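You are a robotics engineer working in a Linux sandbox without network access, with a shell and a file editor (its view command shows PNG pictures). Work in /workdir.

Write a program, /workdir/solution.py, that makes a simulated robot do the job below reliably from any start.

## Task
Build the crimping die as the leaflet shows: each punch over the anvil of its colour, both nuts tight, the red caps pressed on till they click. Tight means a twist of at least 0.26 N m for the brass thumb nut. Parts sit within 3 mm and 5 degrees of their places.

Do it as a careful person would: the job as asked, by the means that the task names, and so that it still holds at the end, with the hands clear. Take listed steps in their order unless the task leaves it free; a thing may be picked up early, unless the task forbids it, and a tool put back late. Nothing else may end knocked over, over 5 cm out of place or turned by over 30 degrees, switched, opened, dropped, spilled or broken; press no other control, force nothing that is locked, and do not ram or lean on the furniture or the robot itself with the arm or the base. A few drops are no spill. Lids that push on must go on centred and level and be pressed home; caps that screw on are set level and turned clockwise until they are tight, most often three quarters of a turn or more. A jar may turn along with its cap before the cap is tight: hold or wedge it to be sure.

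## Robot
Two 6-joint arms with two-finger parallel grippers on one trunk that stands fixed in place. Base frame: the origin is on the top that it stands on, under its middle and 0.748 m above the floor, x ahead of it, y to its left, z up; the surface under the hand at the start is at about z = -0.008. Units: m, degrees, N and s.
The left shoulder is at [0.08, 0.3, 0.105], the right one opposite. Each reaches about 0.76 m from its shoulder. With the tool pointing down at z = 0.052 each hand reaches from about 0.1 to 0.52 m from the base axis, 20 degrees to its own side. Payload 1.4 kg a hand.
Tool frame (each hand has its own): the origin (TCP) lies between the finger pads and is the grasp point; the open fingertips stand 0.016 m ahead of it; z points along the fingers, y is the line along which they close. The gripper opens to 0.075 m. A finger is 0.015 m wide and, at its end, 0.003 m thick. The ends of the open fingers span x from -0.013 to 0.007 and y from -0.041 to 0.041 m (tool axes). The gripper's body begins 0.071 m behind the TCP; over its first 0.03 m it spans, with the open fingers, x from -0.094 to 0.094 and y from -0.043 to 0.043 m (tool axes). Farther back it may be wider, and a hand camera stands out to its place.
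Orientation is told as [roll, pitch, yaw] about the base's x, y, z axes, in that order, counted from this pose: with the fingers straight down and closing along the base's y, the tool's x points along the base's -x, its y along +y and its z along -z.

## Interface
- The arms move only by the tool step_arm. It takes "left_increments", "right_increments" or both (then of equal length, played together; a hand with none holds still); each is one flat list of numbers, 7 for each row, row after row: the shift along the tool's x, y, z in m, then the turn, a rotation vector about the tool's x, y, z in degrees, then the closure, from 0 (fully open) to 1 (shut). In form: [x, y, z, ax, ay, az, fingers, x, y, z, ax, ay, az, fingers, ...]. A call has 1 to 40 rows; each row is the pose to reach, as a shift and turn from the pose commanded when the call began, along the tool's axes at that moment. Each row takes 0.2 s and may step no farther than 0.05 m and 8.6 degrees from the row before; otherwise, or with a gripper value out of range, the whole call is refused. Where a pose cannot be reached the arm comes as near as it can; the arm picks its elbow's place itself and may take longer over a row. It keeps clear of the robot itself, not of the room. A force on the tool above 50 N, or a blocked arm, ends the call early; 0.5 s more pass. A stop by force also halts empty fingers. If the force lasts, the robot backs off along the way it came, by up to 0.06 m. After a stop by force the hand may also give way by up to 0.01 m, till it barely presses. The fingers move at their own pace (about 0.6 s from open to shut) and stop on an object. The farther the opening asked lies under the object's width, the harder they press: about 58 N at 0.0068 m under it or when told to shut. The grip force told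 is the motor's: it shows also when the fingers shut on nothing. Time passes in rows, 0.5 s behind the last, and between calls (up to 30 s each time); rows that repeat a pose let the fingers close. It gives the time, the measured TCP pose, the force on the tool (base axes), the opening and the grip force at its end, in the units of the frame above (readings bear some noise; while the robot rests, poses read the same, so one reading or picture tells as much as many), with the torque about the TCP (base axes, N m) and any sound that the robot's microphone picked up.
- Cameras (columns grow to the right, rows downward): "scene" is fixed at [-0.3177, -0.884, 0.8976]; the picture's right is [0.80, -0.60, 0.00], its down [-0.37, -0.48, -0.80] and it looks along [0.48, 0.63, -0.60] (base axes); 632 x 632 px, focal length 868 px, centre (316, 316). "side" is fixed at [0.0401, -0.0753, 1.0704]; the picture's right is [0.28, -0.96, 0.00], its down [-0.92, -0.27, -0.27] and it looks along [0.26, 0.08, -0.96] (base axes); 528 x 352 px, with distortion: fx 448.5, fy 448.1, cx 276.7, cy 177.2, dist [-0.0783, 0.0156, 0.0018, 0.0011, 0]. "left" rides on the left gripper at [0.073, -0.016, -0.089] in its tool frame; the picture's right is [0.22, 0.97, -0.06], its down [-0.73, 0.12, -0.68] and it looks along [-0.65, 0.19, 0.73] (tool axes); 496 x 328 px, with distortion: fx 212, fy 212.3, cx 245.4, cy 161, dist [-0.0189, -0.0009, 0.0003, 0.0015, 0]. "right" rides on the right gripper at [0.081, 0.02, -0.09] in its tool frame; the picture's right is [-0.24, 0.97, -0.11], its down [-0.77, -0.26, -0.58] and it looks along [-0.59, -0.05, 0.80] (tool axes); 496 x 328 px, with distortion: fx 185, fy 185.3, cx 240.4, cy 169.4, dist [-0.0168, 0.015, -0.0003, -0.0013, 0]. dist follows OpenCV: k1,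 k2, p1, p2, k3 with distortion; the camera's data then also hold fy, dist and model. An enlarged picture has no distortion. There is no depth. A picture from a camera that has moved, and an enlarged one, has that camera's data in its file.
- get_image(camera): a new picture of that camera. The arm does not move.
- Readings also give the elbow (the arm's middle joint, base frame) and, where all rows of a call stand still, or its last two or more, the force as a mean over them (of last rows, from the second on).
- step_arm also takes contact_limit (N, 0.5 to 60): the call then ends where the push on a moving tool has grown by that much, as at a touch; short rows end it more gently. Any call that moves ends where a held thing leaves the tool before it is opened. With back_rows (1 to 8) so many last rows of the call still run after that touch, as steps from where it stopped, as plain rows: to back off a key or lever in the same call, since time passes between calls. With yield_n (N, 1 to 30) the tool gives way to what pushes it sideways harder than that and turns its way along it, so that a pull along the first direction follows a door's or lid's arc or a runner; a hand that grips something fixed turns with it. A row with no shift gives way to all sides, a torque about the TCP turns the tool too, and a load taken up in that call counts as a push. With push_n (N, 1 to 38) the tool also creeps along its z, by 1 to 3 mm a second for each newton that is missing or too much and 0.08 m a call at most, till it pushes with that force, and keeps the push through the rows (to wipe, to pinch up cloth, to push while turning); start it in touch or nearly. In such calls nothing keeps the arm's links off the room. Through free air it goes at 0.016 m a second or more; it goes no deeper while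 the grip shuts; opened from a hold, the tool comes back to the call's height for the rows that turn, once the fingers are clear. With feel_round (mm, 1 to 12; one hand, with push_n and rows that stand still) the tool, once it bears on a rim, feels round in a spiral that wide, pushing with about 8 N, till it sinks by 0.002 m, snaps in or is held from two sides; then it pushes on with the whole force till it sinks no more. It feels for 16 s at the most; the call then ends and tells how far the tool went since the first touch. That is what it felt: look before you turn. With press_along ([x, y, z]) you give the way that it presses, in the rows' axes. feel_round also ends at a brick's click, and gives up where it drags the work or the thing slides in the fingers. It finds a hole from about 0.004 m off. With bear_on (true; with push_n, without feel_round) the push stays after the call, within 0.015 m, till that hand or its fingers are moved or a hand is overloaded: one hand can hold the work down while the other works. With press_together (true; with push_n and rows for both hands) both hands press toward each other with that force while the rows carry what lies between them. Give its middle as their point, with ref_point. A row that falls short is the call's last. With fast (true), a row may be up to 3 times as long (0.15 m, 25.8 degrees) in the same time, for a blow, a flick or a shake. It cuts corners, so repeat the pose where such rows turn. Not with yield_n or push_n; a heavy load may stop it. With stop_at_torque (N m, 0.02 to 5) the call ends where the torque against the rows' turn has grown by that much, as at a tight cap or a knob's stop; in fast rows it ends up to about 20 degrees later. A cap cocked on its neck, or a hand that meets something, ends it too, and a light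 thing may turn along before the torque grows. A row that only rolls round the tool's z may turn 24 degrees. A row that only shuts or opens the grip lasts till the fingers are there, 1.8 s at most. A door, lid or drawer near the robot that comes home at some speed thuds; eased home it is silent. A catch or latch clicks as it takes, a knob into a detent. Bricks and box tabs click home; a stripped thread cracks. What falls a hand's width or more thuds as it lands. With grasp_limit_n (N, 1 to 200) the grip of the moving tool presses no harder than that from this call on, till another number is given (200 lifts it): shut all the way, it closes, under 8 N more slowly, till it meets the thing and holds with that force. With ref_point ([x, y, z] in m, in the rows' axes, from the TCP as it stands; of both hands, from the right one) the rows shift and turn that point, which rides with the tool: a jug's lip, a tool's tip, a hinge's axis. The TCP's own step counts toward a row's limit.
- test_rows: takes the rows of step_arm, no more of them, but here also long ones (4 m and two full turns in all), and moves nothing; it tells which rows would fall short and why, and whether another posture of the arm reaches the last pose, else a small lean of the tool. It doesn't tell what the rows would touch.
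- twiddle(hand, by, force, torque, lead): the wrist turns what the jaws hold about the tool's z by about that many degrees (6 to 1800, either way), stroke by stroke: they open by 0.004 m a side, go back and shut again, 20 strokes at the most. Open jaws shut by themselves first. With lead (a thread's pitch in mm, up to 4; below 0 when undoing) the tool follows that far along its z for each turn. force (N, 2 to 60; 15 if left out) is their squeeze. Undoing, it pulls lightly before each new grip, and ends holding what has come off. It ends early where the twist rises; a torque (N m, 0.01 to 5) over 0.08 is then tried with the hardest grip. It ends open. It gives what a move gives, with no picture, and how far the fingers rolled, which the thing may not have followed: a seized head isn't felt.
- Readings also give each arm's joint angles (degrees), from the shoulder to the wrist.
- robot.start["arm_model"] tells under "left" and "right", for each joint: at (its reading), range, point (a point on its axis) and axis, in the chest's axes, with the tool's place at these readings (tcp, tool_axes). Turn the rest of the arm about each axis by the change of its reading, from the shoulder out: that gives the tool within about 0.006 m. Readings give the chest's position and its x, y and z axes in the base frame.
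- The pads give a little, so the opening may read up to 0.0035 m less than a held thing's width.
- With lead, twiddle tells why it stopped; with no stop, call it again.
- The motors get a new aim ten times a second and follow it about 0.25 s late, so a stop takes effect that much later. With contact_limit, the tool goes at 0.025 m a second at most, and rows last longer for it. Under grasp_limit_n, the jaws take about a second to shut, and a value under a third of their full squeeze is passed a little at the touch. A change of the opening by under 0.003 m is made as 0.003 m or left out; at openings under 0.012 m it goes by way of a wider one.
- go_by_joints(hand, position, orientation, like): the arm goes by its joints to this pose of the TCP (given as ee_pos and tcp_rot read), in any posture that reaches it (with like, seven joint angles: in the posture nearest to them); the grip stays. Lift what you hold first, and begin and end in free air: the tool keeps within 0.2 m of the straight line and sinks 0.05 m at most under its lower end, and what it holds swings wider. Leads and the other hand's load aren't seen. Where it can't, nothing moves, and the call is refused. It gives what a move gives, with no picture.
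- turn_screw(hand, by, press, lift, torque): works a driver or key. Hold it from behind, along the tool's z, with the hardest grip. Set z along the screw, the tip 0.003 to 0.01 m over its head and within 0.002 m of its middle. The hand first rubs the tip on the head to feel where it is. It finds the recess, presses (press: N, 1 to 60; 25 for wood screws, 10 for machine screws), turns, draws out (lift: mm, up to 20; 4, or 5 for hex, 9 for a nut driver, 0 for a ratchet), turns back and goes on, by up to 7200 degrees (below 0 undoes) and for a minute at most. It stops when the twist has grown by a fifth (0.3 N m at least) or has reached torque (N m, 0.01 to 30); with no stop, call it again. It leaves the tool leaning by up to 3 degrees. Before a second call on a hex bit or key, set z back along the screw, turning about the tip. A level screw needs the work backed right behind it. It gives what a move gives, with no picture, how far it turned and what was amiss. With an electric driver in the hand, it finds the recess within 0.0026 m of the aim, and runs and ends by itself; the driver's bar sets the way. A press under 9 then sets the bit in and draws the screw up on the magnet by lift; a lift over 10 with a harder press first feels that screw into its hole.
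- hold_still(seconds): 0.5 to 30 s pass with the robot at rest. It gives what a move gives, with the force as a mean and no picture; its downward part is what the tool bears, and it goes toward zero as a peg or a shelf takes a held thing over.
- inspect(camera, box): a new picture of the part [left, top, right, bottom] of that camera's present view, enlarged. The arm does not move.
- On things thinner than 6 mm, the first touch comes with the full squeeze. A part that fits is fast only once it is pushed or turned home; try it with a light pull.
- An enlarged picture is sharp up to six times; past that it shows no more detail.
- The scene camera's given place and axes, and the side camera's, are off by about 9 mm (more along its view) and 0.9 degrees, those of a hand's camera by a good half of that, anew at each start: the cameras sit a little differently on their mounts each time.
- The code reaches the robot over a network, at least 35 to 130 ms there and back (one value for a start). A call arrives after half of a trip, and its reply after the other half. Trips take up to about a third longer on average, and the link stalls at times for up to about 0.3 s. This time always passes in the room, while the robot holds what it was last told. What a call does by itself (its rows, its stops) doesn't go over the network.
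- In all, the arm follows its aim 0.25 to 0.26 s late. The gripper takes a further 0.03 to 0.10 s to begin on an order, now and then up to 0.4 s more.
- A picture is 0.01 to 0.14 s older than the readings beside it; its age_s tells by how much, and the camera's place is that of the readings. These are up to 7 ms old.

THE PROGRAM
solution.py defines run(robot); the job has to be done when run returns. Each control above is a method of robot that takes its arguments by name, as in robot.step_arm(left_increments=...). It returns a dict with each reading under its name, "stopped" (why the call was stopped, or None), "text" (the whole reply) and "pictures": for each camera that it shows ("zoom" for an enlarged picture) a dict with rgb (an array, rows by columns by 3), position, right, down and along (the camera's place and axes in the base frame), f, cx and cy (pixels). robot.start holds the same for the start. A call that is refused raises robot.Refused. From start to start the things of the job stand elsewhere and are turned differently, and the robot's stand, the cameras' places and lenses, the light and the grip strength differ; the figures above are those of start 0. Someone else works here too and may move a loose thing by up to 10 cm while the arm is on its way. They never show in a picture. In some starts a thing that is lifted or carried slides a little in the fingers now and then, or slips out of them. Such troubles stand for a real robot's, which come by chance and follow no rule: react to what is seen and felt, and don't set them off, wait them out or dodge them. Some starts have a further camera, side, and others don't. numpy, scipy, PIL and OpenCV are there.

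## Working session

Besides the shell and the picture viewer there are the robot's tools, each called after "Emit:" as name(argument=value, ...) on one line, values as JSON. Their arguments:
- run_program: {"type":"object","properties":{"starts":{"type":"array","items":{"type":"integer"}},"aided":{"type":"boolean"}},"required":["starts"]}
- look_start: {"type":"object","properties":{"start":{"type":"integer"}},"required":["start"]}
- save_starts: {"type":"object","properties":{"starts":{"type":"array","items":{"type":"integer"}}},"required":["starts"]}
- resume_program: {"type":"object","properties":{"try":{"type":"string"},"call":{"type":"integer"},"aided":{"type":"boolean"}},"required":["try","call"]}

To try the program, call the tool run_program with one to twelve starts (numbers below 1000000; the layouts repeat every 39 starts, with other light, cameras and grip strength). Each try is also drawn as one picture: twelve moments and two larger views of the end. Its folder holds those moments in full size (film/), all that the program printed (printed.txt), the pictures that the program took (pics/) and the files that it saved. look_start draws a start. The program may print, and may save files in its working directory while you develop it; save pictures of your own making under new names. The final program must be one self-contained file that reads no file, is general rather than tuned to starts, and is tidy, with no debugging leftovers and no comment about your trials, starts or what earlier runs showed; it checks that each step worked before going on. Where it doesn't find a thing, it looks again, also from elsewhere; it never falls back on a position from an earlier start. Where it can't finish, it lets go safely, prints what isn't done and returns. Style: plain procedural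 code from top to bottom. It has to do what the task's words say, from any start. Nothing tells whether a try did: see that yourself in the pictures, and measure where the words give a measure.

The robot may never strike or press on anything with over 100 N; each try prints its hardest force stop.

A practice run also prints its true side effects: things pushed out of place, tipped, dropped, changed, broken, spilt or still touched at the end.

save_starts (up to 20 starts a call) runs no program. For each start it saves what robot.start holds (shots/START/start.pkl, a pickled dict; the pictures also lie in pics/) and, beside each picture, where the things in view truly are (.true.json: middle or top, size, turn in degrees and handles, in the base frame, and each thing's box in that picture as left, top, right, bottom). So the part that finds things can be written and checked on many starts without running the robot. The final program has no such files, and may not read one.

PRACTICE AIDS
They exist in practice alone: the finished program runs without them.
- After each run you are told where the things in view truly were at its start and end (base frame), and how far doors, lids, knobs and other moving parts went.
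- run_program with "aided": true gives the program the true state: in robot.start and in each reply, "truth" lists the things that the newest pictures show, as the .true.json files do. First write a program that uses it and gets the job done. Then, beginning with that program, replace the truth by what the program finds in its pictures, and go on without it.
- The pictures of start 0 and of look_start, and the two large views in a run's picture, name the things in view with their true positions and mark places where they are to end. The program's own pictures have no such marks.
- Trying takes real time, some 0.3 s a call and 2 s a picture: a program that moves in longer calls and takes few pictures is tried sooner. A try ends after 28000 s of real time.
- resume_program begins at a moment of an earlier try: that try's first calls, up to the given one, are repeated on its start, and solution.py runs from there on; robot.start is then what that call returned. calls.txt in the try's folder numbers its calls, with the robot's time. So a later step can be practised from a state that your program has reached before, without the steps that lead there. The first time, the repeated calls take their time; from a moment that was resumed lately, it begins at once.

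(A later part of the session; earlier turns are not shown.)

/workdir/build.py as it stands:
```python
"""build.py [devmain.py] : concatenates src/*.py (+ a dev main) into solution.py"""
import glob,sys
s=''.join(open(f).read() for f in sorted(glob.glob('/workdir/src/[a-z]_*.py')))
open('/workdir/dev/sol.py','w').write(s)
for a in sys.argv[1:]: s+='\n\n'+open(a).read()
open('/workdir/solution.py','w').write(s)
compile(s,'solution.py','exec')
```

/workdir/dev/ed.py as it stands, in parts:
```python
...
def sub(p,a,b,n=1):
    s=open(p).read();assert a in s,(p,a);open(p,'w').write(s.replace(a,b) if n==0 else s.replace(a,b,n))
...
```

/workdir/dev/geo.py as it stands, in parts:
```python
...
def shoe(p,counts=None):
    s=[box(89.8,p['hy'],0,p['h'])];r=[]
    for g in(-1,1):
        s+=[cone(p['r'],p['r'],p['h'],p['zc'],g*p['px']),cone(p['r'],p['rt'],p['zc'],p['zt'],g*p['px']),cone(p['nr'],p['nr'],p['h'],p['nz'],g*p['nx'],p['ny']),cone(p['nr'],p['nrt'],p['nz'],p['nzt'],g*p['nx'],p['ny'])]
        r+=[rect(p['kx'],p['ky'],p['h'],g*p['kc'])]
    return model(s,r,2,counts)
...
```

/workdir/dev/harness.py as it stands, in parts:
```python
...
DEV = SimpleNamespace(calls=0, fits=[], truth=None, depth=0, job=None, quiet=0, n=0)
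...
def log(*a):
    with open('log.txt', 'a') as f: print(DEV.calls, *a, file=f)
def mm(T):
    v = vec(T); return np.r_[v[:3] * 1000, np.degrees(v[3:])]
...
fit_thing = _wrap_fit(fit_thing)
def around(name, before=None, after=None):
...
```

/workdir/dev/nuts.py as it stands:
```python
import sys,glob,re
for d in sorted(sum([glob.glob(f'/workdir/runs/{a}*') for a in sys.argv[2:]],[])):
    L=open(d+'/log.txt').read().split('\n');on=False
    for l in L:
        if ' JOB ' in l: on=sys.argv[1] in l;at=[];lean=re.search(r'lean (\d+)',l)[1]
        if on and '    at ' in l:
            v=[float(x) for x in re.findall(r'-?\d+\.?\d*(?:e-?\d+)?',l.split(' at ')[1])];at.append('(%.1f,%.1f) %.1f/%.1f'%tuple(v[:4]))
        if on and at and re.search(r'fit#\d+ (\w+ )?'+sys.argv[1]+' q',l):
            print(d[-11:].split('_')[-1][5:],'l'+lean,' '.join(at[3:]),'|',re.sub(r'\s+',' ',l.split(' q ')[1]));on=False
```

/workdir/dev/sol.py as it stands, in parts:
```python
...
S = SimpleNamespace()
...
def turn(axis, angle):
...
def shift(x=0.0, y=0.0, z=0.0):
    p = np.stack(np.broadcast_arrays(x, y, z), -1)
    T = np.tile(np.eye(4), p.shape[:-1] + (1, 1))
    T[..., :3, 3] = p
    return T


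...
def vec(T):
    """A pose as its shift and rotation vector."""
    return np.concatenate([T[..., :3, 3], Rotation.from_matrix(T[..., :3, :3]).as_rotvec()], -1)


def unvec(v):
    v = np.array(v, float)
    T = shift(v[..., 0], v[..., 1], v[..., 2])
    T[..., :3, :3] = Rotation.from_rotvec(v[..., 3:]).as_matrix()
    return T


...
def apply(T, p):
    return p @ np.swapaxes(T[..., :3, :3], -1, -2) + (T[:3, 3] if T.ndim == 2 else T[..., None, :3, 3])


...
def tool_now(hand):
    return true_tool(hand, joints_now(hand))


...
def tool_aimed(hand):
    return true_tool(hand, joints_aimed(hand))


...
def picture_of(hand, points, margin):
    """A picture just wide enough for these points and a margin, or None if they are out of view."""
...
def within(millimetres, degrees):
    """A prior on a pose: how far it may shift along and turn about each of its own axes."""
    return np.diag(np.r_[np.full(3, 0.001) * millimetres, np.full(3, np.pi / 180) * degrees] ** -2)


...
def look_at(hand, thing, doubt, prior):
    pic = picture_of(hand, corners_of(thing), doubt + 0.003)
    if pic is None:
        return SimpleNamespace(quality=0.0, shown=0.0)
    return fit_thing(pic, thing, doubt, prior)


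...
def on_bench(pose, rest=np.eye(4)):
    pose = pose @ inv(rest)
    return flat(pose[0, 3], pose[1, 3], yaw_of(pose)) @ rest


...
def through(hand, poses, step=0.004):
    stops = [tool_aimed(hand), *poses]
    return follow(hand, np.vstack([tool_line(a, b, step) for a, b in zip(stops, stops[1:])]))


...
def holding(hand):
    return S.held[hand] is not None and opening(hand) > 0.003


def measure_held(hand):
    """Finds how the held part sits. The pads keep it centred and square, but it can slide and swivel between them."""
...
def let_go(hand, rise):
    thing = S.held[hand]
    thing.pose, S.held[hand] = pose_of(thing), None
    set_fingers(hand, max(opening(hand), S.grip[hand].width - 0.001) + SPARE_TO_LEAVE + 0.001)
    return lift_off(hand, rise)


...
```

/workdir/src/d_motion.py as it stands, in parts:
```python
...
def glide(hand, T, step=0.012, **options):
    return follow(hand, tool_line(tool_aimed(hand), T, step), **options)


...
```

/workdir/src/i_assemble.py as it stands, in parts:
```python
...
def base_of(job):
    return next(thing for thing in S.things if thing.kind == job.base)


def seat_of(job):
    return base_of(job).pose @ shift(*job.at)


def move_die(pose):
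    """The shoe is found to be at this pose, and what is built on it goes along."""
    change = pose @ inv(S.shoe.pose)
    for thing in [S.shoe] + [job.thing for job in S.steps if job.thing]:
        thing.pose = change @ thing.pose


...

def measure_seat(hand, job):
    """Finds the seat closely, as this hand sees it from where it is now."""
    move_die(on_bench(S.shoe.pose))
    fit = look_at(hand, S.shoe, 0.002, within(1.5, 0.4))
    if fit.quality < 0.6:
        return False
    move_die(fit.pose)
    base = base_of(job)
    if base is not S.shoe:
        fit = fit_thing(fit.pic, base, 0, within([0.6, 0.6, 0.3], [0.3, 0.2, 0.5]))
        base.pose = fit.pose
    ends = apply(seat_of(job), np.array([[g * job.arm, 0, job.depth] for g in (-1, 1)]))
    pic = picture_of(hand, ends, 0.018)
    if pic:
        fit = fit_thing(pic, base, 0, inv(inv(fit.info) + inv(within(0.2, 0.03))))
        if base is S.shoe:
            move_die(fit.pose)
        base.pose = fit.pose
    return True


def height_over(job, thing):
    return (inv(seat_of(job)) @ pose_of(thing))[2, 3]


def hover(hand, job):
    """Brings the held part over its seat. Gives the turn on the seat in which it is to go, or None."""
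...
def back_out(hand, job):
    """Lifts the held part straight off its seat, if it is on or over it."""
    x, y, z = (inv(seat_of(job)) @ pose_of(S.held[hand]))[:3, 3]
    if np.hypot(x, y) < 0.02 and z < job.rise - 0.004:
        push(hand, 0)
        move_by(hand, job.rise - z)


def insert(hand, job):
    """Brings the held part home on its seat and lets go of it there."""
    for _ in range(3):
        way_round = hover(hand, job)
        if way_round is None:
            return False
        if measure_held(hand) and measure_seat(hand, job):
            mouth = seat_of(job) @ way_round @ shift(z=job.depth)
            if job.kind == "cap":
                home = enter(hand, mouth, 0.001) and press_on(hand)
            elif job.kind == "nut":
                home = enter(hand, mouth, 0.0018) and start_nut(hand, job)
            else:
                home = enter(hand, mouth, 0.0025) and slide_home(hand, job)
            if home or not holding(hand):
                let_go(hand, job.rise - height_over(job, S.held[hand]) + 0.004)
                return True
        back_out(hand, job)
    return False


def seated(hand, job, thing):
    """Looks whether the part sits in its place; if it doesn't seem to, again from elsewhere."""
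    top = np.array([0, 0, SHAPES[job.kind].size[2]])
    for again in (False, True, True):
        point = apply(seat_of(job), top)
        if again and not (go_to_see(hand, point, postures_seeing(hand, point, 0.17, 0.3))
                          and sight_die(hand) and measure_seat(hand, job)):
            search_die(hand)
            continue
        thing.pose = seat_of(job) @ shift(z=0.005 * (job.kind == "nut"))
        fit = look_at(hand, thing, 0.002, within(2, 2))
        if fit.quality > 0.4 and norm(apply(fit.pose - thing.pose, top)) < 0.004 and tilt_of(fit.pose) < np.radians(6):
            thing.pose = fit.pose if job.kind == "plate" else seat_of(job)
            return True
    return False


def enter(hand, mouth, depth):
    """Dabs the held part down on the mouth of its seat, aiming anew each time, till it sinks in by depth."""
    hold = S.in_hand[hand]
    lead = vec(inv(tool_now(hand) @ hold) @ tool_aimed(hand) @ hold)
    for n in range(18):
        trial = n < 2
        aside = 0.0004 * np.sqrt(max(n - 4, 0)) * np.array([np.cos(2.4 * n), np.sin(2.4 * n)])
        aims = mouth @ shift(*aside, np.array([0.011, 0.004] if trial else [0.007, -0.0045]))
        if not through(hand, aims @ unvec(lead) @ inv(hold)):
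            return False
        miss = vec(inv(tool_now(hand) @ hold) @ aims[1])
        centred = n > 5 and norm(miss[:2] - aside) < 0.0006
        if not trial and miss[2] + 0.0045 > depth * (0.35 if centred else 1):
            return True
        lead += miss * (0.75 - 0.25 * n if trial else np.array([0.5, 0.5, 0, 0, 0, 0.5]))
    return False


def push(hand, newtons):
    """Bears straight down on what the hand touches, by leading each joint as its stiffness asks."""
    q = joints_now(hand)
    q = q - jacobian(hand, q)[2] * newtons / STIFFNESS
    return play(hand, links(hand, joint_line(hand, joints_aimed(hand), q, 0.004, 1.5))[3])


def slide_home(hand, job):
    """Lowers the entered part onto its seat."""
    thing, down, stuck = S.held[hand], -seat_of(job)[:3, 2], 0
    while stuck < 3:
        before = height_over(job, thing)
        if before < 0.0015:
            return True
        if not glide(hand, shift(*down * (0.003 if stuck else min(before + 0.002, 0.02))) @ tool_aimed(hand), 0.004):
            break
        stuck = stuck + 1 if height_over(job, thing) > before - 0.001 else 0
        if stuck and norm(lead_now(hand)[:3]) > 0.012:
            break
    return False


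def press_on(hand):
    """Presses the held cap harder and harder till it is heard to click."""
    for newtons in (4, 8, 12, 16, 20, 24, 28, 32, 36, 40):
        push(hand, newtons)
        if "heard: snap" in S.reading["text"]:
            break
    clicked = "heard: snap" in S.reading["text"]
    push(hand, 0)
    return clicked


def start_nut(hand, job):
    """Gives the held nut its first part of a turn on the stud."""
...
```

```bash
cd /workdir && cat dev/ed.py && python3 - <<'E'
import re
p='src/i_assemble.py';s=open(p).read()
def rep(a,b):
    global s
    assert s.count(a)==1,a
    s=s.replace(a,b)
def between(a,b,new):
    global s
    i=s.index(a);j=s.index(b,i);s=s[:i]+new+s[j:]
between('def measure_seat','def height_over','''def fit_plate(pic, plate):
    """The plate rides on the springs and rocks between the pillars, so the fit is begun from several poses."""
    fits = []
    for z in (0.0712, 0.0728):
        for rock in np.radians([-1.5, 0, 1.5]):
            plate.pose = S.shoe.pose @ shift(z=z * S.scale) @ turn(0, rock)
            fits.append(fit_thing(pic, plate, 0, within([0.6, 0.4, 1], [1, 0.4, 0.4])))
    return max(fits, key=lambda fit: fit.quality)


def measure_seat(hand, job):
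    """Finds the mouth of the seat closely, as this hand sees it from where it is now."""
    move_die(on_bench(S.shoe.pose))
    fit = look_at(hand, S.shoe, 0.002, within(1.5, 0.4))
    if fit.quality < 0.6:
        return False
    move_die(fit.pose)
    base, mouth = base_of(job), shift(*job.at) @ shift(z=job.depth)
    if base is not S.shoe:
        fit = fit_plate(fit.pic, base)
        base.pose = fit.pose
    pic = picture_of(hand, apply(fit.pose @ mouth, np.outer([-1, 1], [job.arm, 0, 0])), 0.018)
    if pic:
        fit = fit_thing(pic, base, 0, inv(inv(fit.info) + inv(within(0.2, 0.03))))
    if base is S.shoe:
        move_die(fit.pose)
    else:
        base.pose = S.shoe.pose @ unvec(vec(inv(S.shoe.pose) @ fit.pose @ mouth) * [1, 1, 1, 0, 0, 1]) @ inv(mouth)
    return True


''')
between('def insert','def seated','''def insert(hand, job):
    """Brings the held part home on its seat and lets go of it there."""
    for _ in range(3):
        way_round = hover(hand, job)
        if way_round is None:
            return False
        if measure_held(hand) and measure_seat(hand, job):
            if enter(hand, job, seat_of(job) @ way_round @ shift(z=job.depth)) or not holding(hand):
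                let_go(hand, job.rise - height_over(job, S.held[hand]) + 0.004)
                return True
        back_out(hand, job)
    return False


''')
rep('thing.pose = fit.pose if job.kind == "plate" else seat_of(job)','thing.pose = seat_of(job)')
between('def enter','def push','''def enter(hand, job, mouth):
    """Dabs the held part down on the mouth of its seat, aiming anew each time, till it sinks in and goes home."""
    hold, depth = S.in_hand[hand], {"cap": 0.001, "nut": 0.0018}.get(job.kind, 0.0025)
    lead = vec(inv(tool_now(hand) @ hold) @ tool_aimed(hand) @ hold)
    for n in range(18):
        trial = n < 2
        aside = 0.0004 * np.sqrt(max(n - 4, 0)) * np.array([np.cos(2.4 * n), np.sin(2.4 * n)])
        aims = mouth @ shift(*aside, np.array([0.011, 0.004] if trial else [0.007, -0.0045]))
        if not (holding(hand) and through(hand, aims @ unvec(lead) @ inv(hold))):
            return False
        miss = vec(inv(tool_now(hand) @ hold) @ aims[1])
        centred = n > 5 and norm(miss[:2] - aside) < 0.0006
        if not trial and miss[2] + 0.0045 > depth * (0.35 if centred else 1):
            if job.kind in ("cap", "nut"):
                return press_on(hand) if job.kind == "cap" else start_nut(hand, job)
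            left = slide_home(hand, job)
            if left < max(job.depth - 0.007, 0.003):
                return left < 0.003
        lead += miss * (0.75 - 0.25 * n if trial else np.array([0.5, 0.5, 0, 0, 0, 0.5]))
    return False


''')
between('def slide_home','def press_on','''def slide_home(hand, job):
    """Lowers the held part as far as it follows a light push. Gives the height that is left."""
    thing, down, stride, behind = S.held[hand], -seat_of(job)[:3, 2], 0.004, 0
    left = height_over(job, thing)
    while left > 0.0015 and behind < 0.006:
        stride = min(stride, left + 0.002)
        if not glide(hand, shift(*down * stride) @ tool_aimed(hand), 0.004):
            break
        short = stride - left + height_over(job, thing)
        left, behind, stride = left - stride + short, behind + short, 3 * stride if short < 0.0015 else 0.003
    return left


''')
open(p,'w').write(s)
E
grep -n "fit_plate\|'judge'" dev/harness.py
```

```text
import os;os.chdir('/workdir')
def sub(p,a,b,n=1):
    s=open(p).read();assert a in s,(p,a);open(p,'w').write(s.replace(a,b) if n==0 else s.replace(a,b,n))
def between(p,a,b,new):
    s=open(p).read();i=s.index(a);j=s.index(b,i) if b else len(s);open(p,'w').write(s[:i]+new+s[j:])
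58:around('judge', lambda *a: setattr(DEV, 'quiet', DEV.quiet + 1), lambda *a: setattr(DEV, 'quiet', DEV.quiet - 1))
```

```bash
cd /workdir && python3 - <<'E'
import sys;sys.path.insert(0,'dev')
from ed import *
between('src/i_assemble.py','def slide_home','def press_on','''def slide_home(hand, job):
    """Lowers the held part as far as it follows a light push. Gives the height that is left."""
    thing, down, stride = S.held[hand], -seat_of(job)[:3, 2], 0.004
    left = aimed = height_over(job, thing)
    while left > 0.0015 and left - aimed < 0.008:
        stride, before = min(stride, left + 0.002), left
        if not glide(hand, shift(*down * stride) @ tool_aimed(hand), 0.004):
            break
        left, aimed = height_over(job, thing), aimed - stride
        stride = min(3 * stride, 0.018) if before - left > stride - 0.002 else 0.003
    return left


''')
sub('dev/harness.py',"around('judge',","""around('fit_plate', lambda *a: setattr(DEV, 'quiet', DEV.quiet + 1), lambda r, *a: (setattr(DEV, 'quiet', DEV.quiet - 1), log('  plate q %.2f' % r.quality, mm(inv(S.shoe.pose @ shift(z=0.072 * S.scale)) @ r.pose))))
around('judge',""")
E
python3 dev/nuts.py spring 033 | cut -c1-120 | head -14; python3 dev/nuts.py collar 033 | cut -c1-120 | head -6; cat src/f_survey.py
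```

```text
0 l7 (0.2,-0.2) 57.6/-2.1 (-1.1,0.5) 0.5/0.8 | 0.86 shown 0.78 [ 0.25 0.53 -0.7 0.04 -0.3 0.59]
0 l7 (-0.2,0.1) 57.6/-1.0 (-0.7,0.8) -0.3/1.1 | 0.91 shown 0.71 [-0.22 0.49 -0.64 -0.13 -0.4 -0.9 ]
10 l0 (0.8,0.8) 59.8/-1.2 (-0.2,0.5) 0.5/-0.4 | 0.91 shown 0.78 [ 0.17 -0.28 -0.31 0.04 -0.42 0.85]
10 l10 (-0.4,0.3) 61.9/-1.3 (-0.6,-0.4) 58.1/-5.2 (-0.1,-0.5) -0.3/1.1 | 0.88 shown 0.69 [ 0.5 -0.3 -0.81 0.5 -0.12 -0.4
12 l7 (-0.5,0.7) 54.5/-1.1 (0.5,1.1) -1.1/2.3 | 0.90 shown 0.79 [-0.06 -0.28 -0.39 -0.14 -0.04 -0.15]
12 l7 (0.8,0.2) 56.9/-0.8 (1.0,-0.1) -0.4/2.0 | 0.85 shown 0.77 [ 1.37 -1. -0.54 -0.31 -0.07 -0.16]
13 l0 (0.4,0.1) 54.2/-1.1 (-0.9,-0.1) -0.3/2.6 | 0.87 shown 0.73 [-0.33 -0.9 -0.92 -0.42 -0.43 0.13]
13 l28 (-0.3,-0.3) 57.1/-1.6 (0.6,0.2) 0.9/0.9 | 0.64 shown 0.69 [ 0.89 0.98 -1.02 1.39 -1.81 -0.22]
5 l0 (-0.3,0.9) 58.3/-1.3 (-0.5,0.7) -0.1/0.3 | 0.85 shown 0.74 [ 0.33 0.4 0.55 -0.06 -0.18 -0.22]
5 l20 (-0.3,0.2) 60.9/1.4 (0.6,-0.3) 58.5/-1.0 (0.2,-0.6) -0.0/0.5 | 0.51 shown 0.73 [-0.88 0.89 -2.45 1.22 2.13 0.38]
6 l0 (0.1,-0.4) 55.1/-0.9 (-0.1,-0.4) 0.2/3.0 | 0.82 shown 0.78 [-0.31 -0.25 -0.34 0.19 -0.11 -0.25]
6 l0 (1.1,-0.3) 55.7/-0.5 (0.8,0.9) -0.5/3.3 | 0.81 shown 0.74 [ 1.21 -0.48 -0.18 -0.38 0.22 0.1 ]
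7 l0 (0.0,-0.1) 56.3/0.1 (0.1,-0.9) -1.3/1.3 | 0.82 shown 0.78 [ 0.08 0.34 -0.43 0.15 -0.11 0.31]
7 l0 (-0.2,-0.5) 54.6/-0.1 (0.1,-0.7) -0.9/2.0 | 0.88 shown 0.77 [-0.47 0.37 -1.17 0.6 0.18 0.15]
0 l10 (-0.3,0.5) 76.8/-1.6 (-0.1,0.5) 0.0/1.6 | 0.83 shown 0.43 [-0.39 -0.08 -0.96 -1.66 -1.89 0.41]
0 l20 (0.6,-1.1) 77.0/-0.6 (0.1,-0.7) -0.3/2.1 | 0.85 shown 0.43 [ 0.27 -0.16 -0.96 1.84 1.41 0.24]
10 l10 (0.6,-0.1) 80.4/0.2 (0.0,0.6) 79.8/-0.4 (0.1,0.6) 78.5/-1.7 (0.2,-0.9) 0.1/-0.1 | 0.83 shown 0.44 [-0.43 0.14 -1.
10 l20 (0.9,0.1) 79.9/-0.2 (0.0,0.5) 79.9/-0.2 (0.6,-1.8) 79.0/-1.2 (-0.1,-1.0) -0.3/3.8 | 0.85 shown 0.44 [ 0.34 -0.37 
12 l0 (0.4,-0.0) 70.6/-2.1 (-0.1,0.7) -0.9/2.4 | 0.85 shown 0.59 [ 0.43 -0.69 -0.36 0.03 0.15 -0.06]
12 l0 (0.5,0.6) 73.7/-0.2 (-0.2,-0.1) -0.5/2.0 | 0.84 shown 0.74 [ 0.41 0.57 0.09 -0.15 -0.12 -0.39]


# ---------------------------------------------------------------- finding things

GREEN, GREY, GLARE, YELLOW, RED, BLUE, COIL, UNSEEN = range(8)
KINDS_BY_HUE = {(GREY,): ("black anvil", "black punch", "collar"), (GREY, GLARE): ("shoe", "guide", "bridge"),
                (YELLOW, GLARE): ("gold anvil", "gold punch", "nut"), (YELLOW,): ("block",),
                (RED,): ("cap",), (BLUE,): ("plate",), (COIL,): ("spring",)}
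KIT = [kind for kind in SHAPES if kind != "shoe"] + list(ROUND)
HUES = {kind: hue for hue, kinds in KINDS_BY_HUE.items() for kind in kinds}


def wide_picture(hand):
    """What the hand camera sees beyond its fingers, pieced together from enlarged pictures."""
    height, width = S.cameras[hand]["rgb"].shape[:2]
    tiles = [take_picture(hand, [left, top, left + 0.375 * width, top + 0.375 * height])
             for top in (0, 0.28 * height) for left in np.linspace(0, 0.625 * width, 3)]
    pic = SimpleNamespace(**vars(tiles[1]))
    first = np.array([-tile.centre * pic.f / tile.f for tile in tiles])
    last = np.array([(tile.size - 1 - tile.centre) * pic.f / tile.f for tile in tiles])
    pic.centre = -np.array([first[::3, 0].max(), first[:3, 1].max()])
    pic.size = ([last[2::3, 0].min(), last[3:, 1].min()] + pic.centre).astype(int)
    total = 0
    for tile in tiles:
        k = pic.f / tile.f
        fade = np.outer(*[np.bartlett(n + 2)[1:-1] for n in tile.size[::-1]]).astype(np.float32)
        laid = cv2.warpAffine(np.dstack([tile.rgb, fade]), np.c_[k * np.eye(2), pic.centre - k * tile.centre],
                              tuple(pic.size.tolist()), flags=cv2.INTER_CUBIC, borderMode=cv2.BORDER_REPLICATE)
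        weight = laid[..., 3:] ** 4
        total += np.dstack([laid[..., :3] * weight, weight])
    pic.rgb = np.clip(total[..., :3] / total[..., 3:] + 0.5, 0, 255).astype(np.uint8)
    return pic


def silhouette(pic, form, T):
    """The pixels that a shape covers when it stands at T in the camera's frame."""
    mask = np.zeros(pic.size[::-1], np.uint8)
    for corners in form.corners:
        u = np.clip(project(pic, apply(T, corners)), -9999, 9999)
        cv2.fillConvexPoly(mask, cv2.convexHull(np.round(u).astype(np.int32)), 1)
    return mask


def morph(mask, operation, size):
    return cv2.morphologyEx(mask.astype(np.uint8), operation, cv2.getStructuringElement(cv2.MORPH_ELLIPSE, (size, size)))


def hues(pic):
    """Each pixel's colour class, with the fingers as the measure of grey. Springs are green but ridged."""
    if "hues" not in pic.maps:
        smooth = cv2.GaussianBlur(pic.rgb.astype(np.float32), (0, 0), 1)
        own = silhouette(pic, *finger_screen(pic)[:2])
        red, green, blue = np.log((smooth + 4) / (np.median(smooth[own > 0], axis=0) + 4)).transpose(2, 0, 1)
        r, b = red - green, blue - green
        bluer = (r < -0.25) & (b > max(np.percentile(np.r_[b[r < -0.25], 0], 25) + 0.12, 0))
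        hue = np.select([morph(own, cv2.MORPH_DILATE, 15) > 0, (r > 0.3) & (r > -3 * b), (b < -0.1) & (r - b > 0.27),
                         smooth[..., :2].min(2) > 215, (b > 0.2) & (r < -0.1) | bluer, r < -0.25],
                        [UNSEEN, RED, YELLOW, GLARE, BLUE, GREEN], GREY)
        ridges = abs(green - cv2.GaussianBlur(green, (0, 0), 3)) > 0.06
        ridges &= morph(hue == GREEN, cv2.MORPH_ERODE, 11) > 0
        hue[(morph(morph(ridges, cv2.MORPH_CLOSE, 17), cv2.MORPH_OPEN, 7) > 0) & (hue == GREEN)] = COIL
        pic.maps["hues"] = hue.astype(np.uint8)
    return pic.maps["hues"]


def crop(pic, point, radius):
    """The part of a picture round a point in its view."""
    P = apply(inv(eye(pic)), point)
    half = radius * pic.f * norm(P) / P[2] ** 2
    low, high = (np.clip(project(pic, P) + g * half, 0, pic.size).astype(int) for g in (-1, 1))
    window = np.s_[low[1]:high[1], low[0]:high[0]]
    return SimpleNamespace(hand=pic.hand, q=pic.q, gap=pic.gap, rgb=pic.rgb[window], f=pic.f,
                           centre=pic.centre - low, size=high - low, maps={"hues": hues(pic)[window]})


ARM_FOOT = shape([box(48, 103, 0, 10), cone(40, 40, 10, 70)], step=50)
MAST_FOOT = shape([cone(61, 61, 0, 45)], step=50)


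def patches(pic, kinds, things):
    """Patches on the bench in these kinds' colours that none of the things accounts for."""
    view, found = inv(eye(pic)), []
    feet = np.array([(mount(hand, S.errors[hand]) @ foot(hand))[:2, 3] for hand in SIDE])
    known = [(ARM_FOOT, flat(*at)) for at in feet] + [(MAST_FOOT, np.eye(4))]
    known += [(SHAPES[thing.kind], pose_of(thing) @ scaled(S.scale)) for thing in things]
    taken = sum(silhouette(pic, form, view @ T) * ((view @ T)[2, 3] > 0.1) for form, T in known)
    free, bench = morph(taken, cv2.MORPH_DILATE, 7) == 0, morph(hues(pic) == GREEN, cv2.MORPH_DILATE, 15)
    for hue in {HUES[kind] for kind in kinds}:
        mask = morph(np.isin(hues(pic), hue) & free, cv2.MORPH_OPEN, 3)
        for contour in cv2.findContours(mask, cv2.RETR_LIST, cv2.CHAIN_APPROX_NONE)[0]:
            u = contour[:, 0]
            if cv2.contourArea(contour, True) < -100 and bench[u[:, 1], u[:, 0]].mean() > 0.5:
                at, sides, angle = cv2.minAreaRect(on_plane(pic, u, 0.02)[:, :2].astype(np.float32) * 1000)
                ray = np.r_[at, 20] / 1000 - eye(pic)[:3, 3]
                found.append(SimpleNamespace(
                    pic=pic, hue=hue, at=np.array(at) / 1000, sides=np.sort(sides) / 1000, ray=ray / ray[2],
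                    slant=norm(ray[:2] / ray[2]), yaw=np.radians(angle + 90 * (sides[1] > sides[0]))))
    return [patch for patch in found if patch.slant < 1.3 and inside(pic, project(pic, apply(view, np.r_[patch.at, 0.02])))]


def on_bench(pose, rest=np.eye(4)):
    pose = pose @ inv(rest)
    return flat(pose[0, 3], pose[1, 3], yaw_of(pose)) @ rest


def upright(thing):
    return thing.rest[2, 2] > 0.99


def lying(rest, millimetres=(5, 5, 1.2), degrees=(0.5, 0.5, 6)):
    """The prior for a thing that rests on the bench so."""
    return lever(rest).T @ within(millimetres, degrees) @ lever(rest)


def guesses(patch, kinds):
    """The few things, each in its best pose, that look most like the patch."""
    pic, options = crop(patch.pic, np.r_[patch.at, 0.02], patch.sides[1] / 2 + 0.03), []
    view = inv(eye(pic))
    per_metre = pic.f / norm(apply(view, np.r_[patch.at, 0.02]))
    for kind in (kind for kind in kinds if HUES[kind] == patch.hue):
        form = SHAPES[kind]
        for rest in rests_of(kind):
            size = np.ptp(apply(rest, np.vstack(form.corners)), axis=0)
            sides = np.sort(size[:2])
            if (patch.sides < 0.6 * sides).any() or (patch.sides > 1.25 * sides + size[2] * patch.slant + 0.008).any():
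                continue
            if kind in ROUND and abs(rest[2, 2]) > 0.9:
                turns = [0]
            elif sides[1] > 0.05:
                turns = np.add.outer([0, 180], [-12, -6, 0, 6, 12]).ravel() + 90 * (size[1] > size[0])
            else:
                turns = range(0, 180 if abs(rest[2, 2]) > 0.9 else 360, 15)
            at = patch.at + patch.ray[:2] * (min(0.75 * size[2], 0.04) - 0.02)
            score, T = max((slide_search(pic, form, view @ flat(*at, patch.yaw + np.radians(a)) @ scaled(S.scale) @ rest,
                                         (0.006 + 0.3 * form.radius) * per_metre, 1 + (form.radius > 0.05),
                                         [finger_screen(pic)]) for a in turns), key=lambda option: option[0])
            options.append((score + 0.05 * (rest[2, 2] == 1), kind, scaled(S.scale) @ rest @ scaled(1 / S.scale), T))
    things = []
    for score, kind, rest, T in sorted(options, key=lambda option: -option[0])[:4]:
        middle = SHAPES[kind].middle
        at = on_plane(pic, project(pic, apply(T, middle)), apply(rest, middle * S.scale)[2])
        if score > 0.15:
            pose = flat(*at[:2], yaw_of(eye(pic) @ T @ inv(rest))) @ rest
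            things.append(SimpleNamespace(kind=kind, rest=rest, pose=pose))
    return things


def colour_share(fit, kind):
    mask = silhouette(fit.pic, SHAPES[kind], fit.T) > 0
    seen = hues(fit.pic)[mask]
    return np.isin(seen, HUES[kind]).sum() / max((seen != UNSEEN).sum(), 1)


def judge(thing, pictures):
    """Refines a guess in the nearest pictures that show its place, and scores it up to 1; 0 if none does.
    Its evidence grows with the length of the edges that it explains."""
    fits, thing.evidence = [], 0.0
    for pic in sorted(pictures, key=lambda pic: norm(eye(pic)[:3, 3] - middle_of(thing))):
        P = apply(inv(eye(pic)), middle_of(thing))
        if len(fits) < 4 and norm(P) < 0.62 and inside(pic, project(pic, P)):
            part = crop(pic, middle_of(thing), SHAPES[thing.kind].radius + 0.016)
            fit = fit_thing(part, thing, 0.007, lying(thing.rest, (5, 5, 8 if thing.kind == "block" else 1.5)))
            if fit.shown > 0.5:
                fit.score = fit.quality * min(1, colour_share(fit, thing.kind) / 0.3)
                fits.append(fit)
    if not fits:
        return 0.0
    fits.sort(key=lambda fit: -fit.score)
    thing.pose = on_bench(fits[0].pose, thing.rest)
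    thing.evidence = np.mean([(fit.quality - 0.4) * fit.length for fit in fits[:3]])
    return max(np.mean([fit.score for fit in fits[:3]]), 0.01)


def missing():
    kinds = list(KIT)
    for thing in S.things[1:]:
        kinds.remove(thing.kind)
    return kinds


def find_things(pictures):
    """Adds the missing things that the pictures show to the known ones."""
    while missing():
        wanted, tried, options = sorted(set(missing())), [], []
        for patch in sorted((p for pic in pictures for p in patches(pic, wanted, S.things)), key=lambda p: p.slant):
            near = [score for hue, at, score in tried if norm(at - patch.at) < 0.02 and (hue == patch.hue or score > 0.8)]
            things = guesses(patch, wanted) if len(near) < 3 and max(near, default=0) <= 0.8 else []
            if things:
                judged = sorted(((judge(thing, pictures), thing) for thing in things), key=lambda option: option[1].evidence)
                options += {thing.kind: (score, thing) for score, thing in judged}.values()
                tried.append((patch.hue, patch.at, max(score for score, _ in judged)))
                S.dbg=getattr(S,'dbg',[])+judged
        count = len(S.things)
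        for score, thing in sorted(options, key=lambda option: -option[0] - 0.12 * upright(option[1])):
            gaps = [distance_to(blocks_of(other), middle_of(thing)[None, None], np.zeros(1))[0] for other in S.things]
            apart = min(gaps) > 0.004 and min(gaps[count:], default=1) > 0.025
            if score > (0.5 if upright(thing) or thing.kind == "spring" else 0.6) and thing.kind in missing() and apart:
                S.things.append(thing)
        if len(S.things) == count:
            break


def bare_bench(pictures, points):
    """Which of these points of the bench top are seen to be bare."""
    count = 0
    for pic in pictures:
        u = project(pic, apply(inv(eye(pic)), points))
        count += inside(pic, u) & (sample((hues(pic) == GREEN).astype(np.float32), u) > 0.5)
    return count > 1


def find_room(pictures, margin):
    """Blocks for the leaflet and the wall behind it, from the notch that it cuts into the bench's far side."""
    x, y = np.meshgrid(np.arange(0.2, 0.8, 0.004), np.arange(-0.8, 0.8, 0.004), indexing="ij")
    bare = bare_bench(pictures, np.dstack([x, y, 0 * x])).astype(np.float32)
    offsets, options = np.dstack([*np.mgrid[-70:71, -70:71], np.zeros((141, 141))]) * 0.004, []
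    for yaw in np.radians(np.arange(-30, 31)):
        deep, aside, _ = apply(turn(2, -yaw), offsets).transpose(2, 0, 1)
        for half in np.arange(0.17, 0.245, 0.01):
            outside = np.maximum(-deep, abs(aside) - half)
            notch = (np.tanh(outside / 0.002) * (abs(outside) < 0.025) * (deep < 0.025)).astype(np.float32)
            match = cv2.filter2D(bare - 0.5, -1, notch / abs(notch).sum(), borderType=cv2.BORDER_CONSTANT) * (x > 0.33)
            options.append((match.max(), flat(x.flat[match.argmax()], y.flat[match.argmax()], yaw), half))
    _, pose, half = max(options, key=lambda option: option[0])
    S.dbg_bare=bare,pose,half
    size = np.array([0.8 * half + margin, half + 0.008 + 4 * margin, 0.1 + margin])
    return [(pose @ turn(1, np.radians(-54)) @ shift(0.8 * half, 0, -0.1), size, 0.0),
            (pose @ shift(0.66), np.array([0.5 + margin, 2, 2]), 0.0)]


def likeliest_pose(pic, kind):
    """The pose in which a large part's outline best meets the picture's edges, tried wherever its colour shows."""
    view, options = inv(eye(pic)), [(0, np.eye(4))]
    pic = crop(pic, apply(eye(pic), np.array([0, 0, 1.0])), 9)
    for x, y in np.mgrid[-0.33:0.34:0.06, -0.33:0.34:0.06].reshape(2, -1).T + eye(pic)[:2, 3]:
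        P = apply(view, np.array([[x, y, 0.02]]) + ring(0.035, 0))
        u = project(pic, P).astype(int)
        if inside(pic, u).all() and np.isin(hues(pic)[u[:, 1], u[:, 0]], HUES[kind]).mean() > 0.2:
            options += [slide_search(pic, SHAPES[kind], view @ flat(x, y, yaw) @ scaled(S.scale), 0.035 * pic.f / P[0, 2], 3)
                        for yaw in np.radians(np.arange(0, 180, 9))]
    return on_bench(eye(pic) @ max(options, key=lambda option: option[0])[1])


def rough_fits(pictures, kind):
    """The fits of a large part in all pictures that show it at the same place, best first."""
    sides = SHAPES[kind].size[1::-1]
    fits = [fit_mark(pic, kind, flat(*patch.at, patch.yaw), 0.025) for pic in pictures for patch in patches(pic, [kind], [])
            if (patch.sides > 0.7 * sides).all() and (patch.sides < 2 * sides).all()]
    if not any(fit.good and fit.quality > 0.75 for fit in fits):
        fits += [fit_mark(pic, kind, likeliest_pose(pic, kind), 0.015) for pic in pictures]
    fits = sorted((fit for fit in fits if fit.good), key=lambda fit: -fit.quality * fit.shown)
    return [fit for fit in fits if norm((fit.pose - fits[0].pose)[:2, 3]) < 0.07]


def sweep(attempt):
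    """Wide pictures of all the bench round both arms, from other places at each attempt."""
    pictures, (lift, bend) = [], [(0, 82), (14, 62), (-14, 92)][attempt % 3]
    for hand, side in SIDE.items():
        park(OTHER[hand])
        for facing, swings in ((1, np.arange(-62, 130, 31)), (-1, np.arange(108, -60, -31))):
            for swing in swings + 8 * (attempt % 3):
                if travel(hand, np.radians([swing * side, lift, bend, 85, -14 * facing * side, 112 * facing * side])):
                    pictures.append(wide_picture(hand))
    return pictures


def survey():
    """Calibrates the arms and finds the shoe, the parts and what stands about. False if that fails."""
    for attempt in range(5):
        S.errors, S.scale, S.things = {hand: np.zeros(len(ERROR_SPREAD)) for hand in SIDE}, 1.0, []
        pictures = sweep(0) + (sweep(attempt) if attempt % 3 == 2 else [])
        S.room = find_room(pictures, 0.04)
        if calibrate(pictures):
            break
    else:
        return False
    S.room, S.things = find_room(pictures, 0), [S.shoe]
    spots = np.mgrid[0.1:0.55:0.02, -0.55:0.56:0.02, 0:1].reshape(3, -1).T
    S.spots = spots[bare_bench(pictures, spots[:, None] + ring(0.06, 0)).mean(1) > 0.8]
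    find_things(pictures)
    for attempt in (1, 2):
        if missing():
            find_things(sweep(attempt))
    for thing in S.things[1:]:
        if not upright(thing) and thing.kind != "block":
            search(thing)
    return True


def loose_things():
    return [thing for thing in S.things[1:] if not any(thing is job.thing for job in S.steps)]


def search(thing):
    """Looks anew for a thing and its neighbours: round its last place, then all over the bench."""
    point, count = middle_of(thing) * [1, 1, 0], len(S.things)
    S.things = [other for other in S.things if other is not thing]
    pictures, near = [], nearer_hand(point)
    for hand in (near, near, near, OTHER[near], near):
        qs = postures_seeing(hand, point, 0.2, 0.4)
        rays = unit((true_tool(hand, qs) @ lens(hand))[:, :3, 3] - point)
        if go_to_see(hand, point, qs[np.argsort(S.random.uniform(0, 0.2, len(qs)) + abs(rays[:, 2] - 0.85))]):
            pictures.append(wide_picture(hand))
        if len(pictures) > 2:
            neighbours = [other for other in loose_things() if norm(middle_of(other) - point) < 0.12]
            gone = [other for other in neighbours if 0 < judge(other, pictures) < 0.45]
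            S.things = [other for other in S.things if not any(other is one for one in gone)]
            find_things(pictures)
        if len(S.things) >= count:
            break
    for attempt in (0, 1):
        if len(S.things) < count:
            find_things(sweep(attempt))
```

```bash
cd /workdir && python3 build.py dev/harness.py && python3 -c "import ast;ast.parse(open('solution.py').read())"
```

```text
(no output)
```

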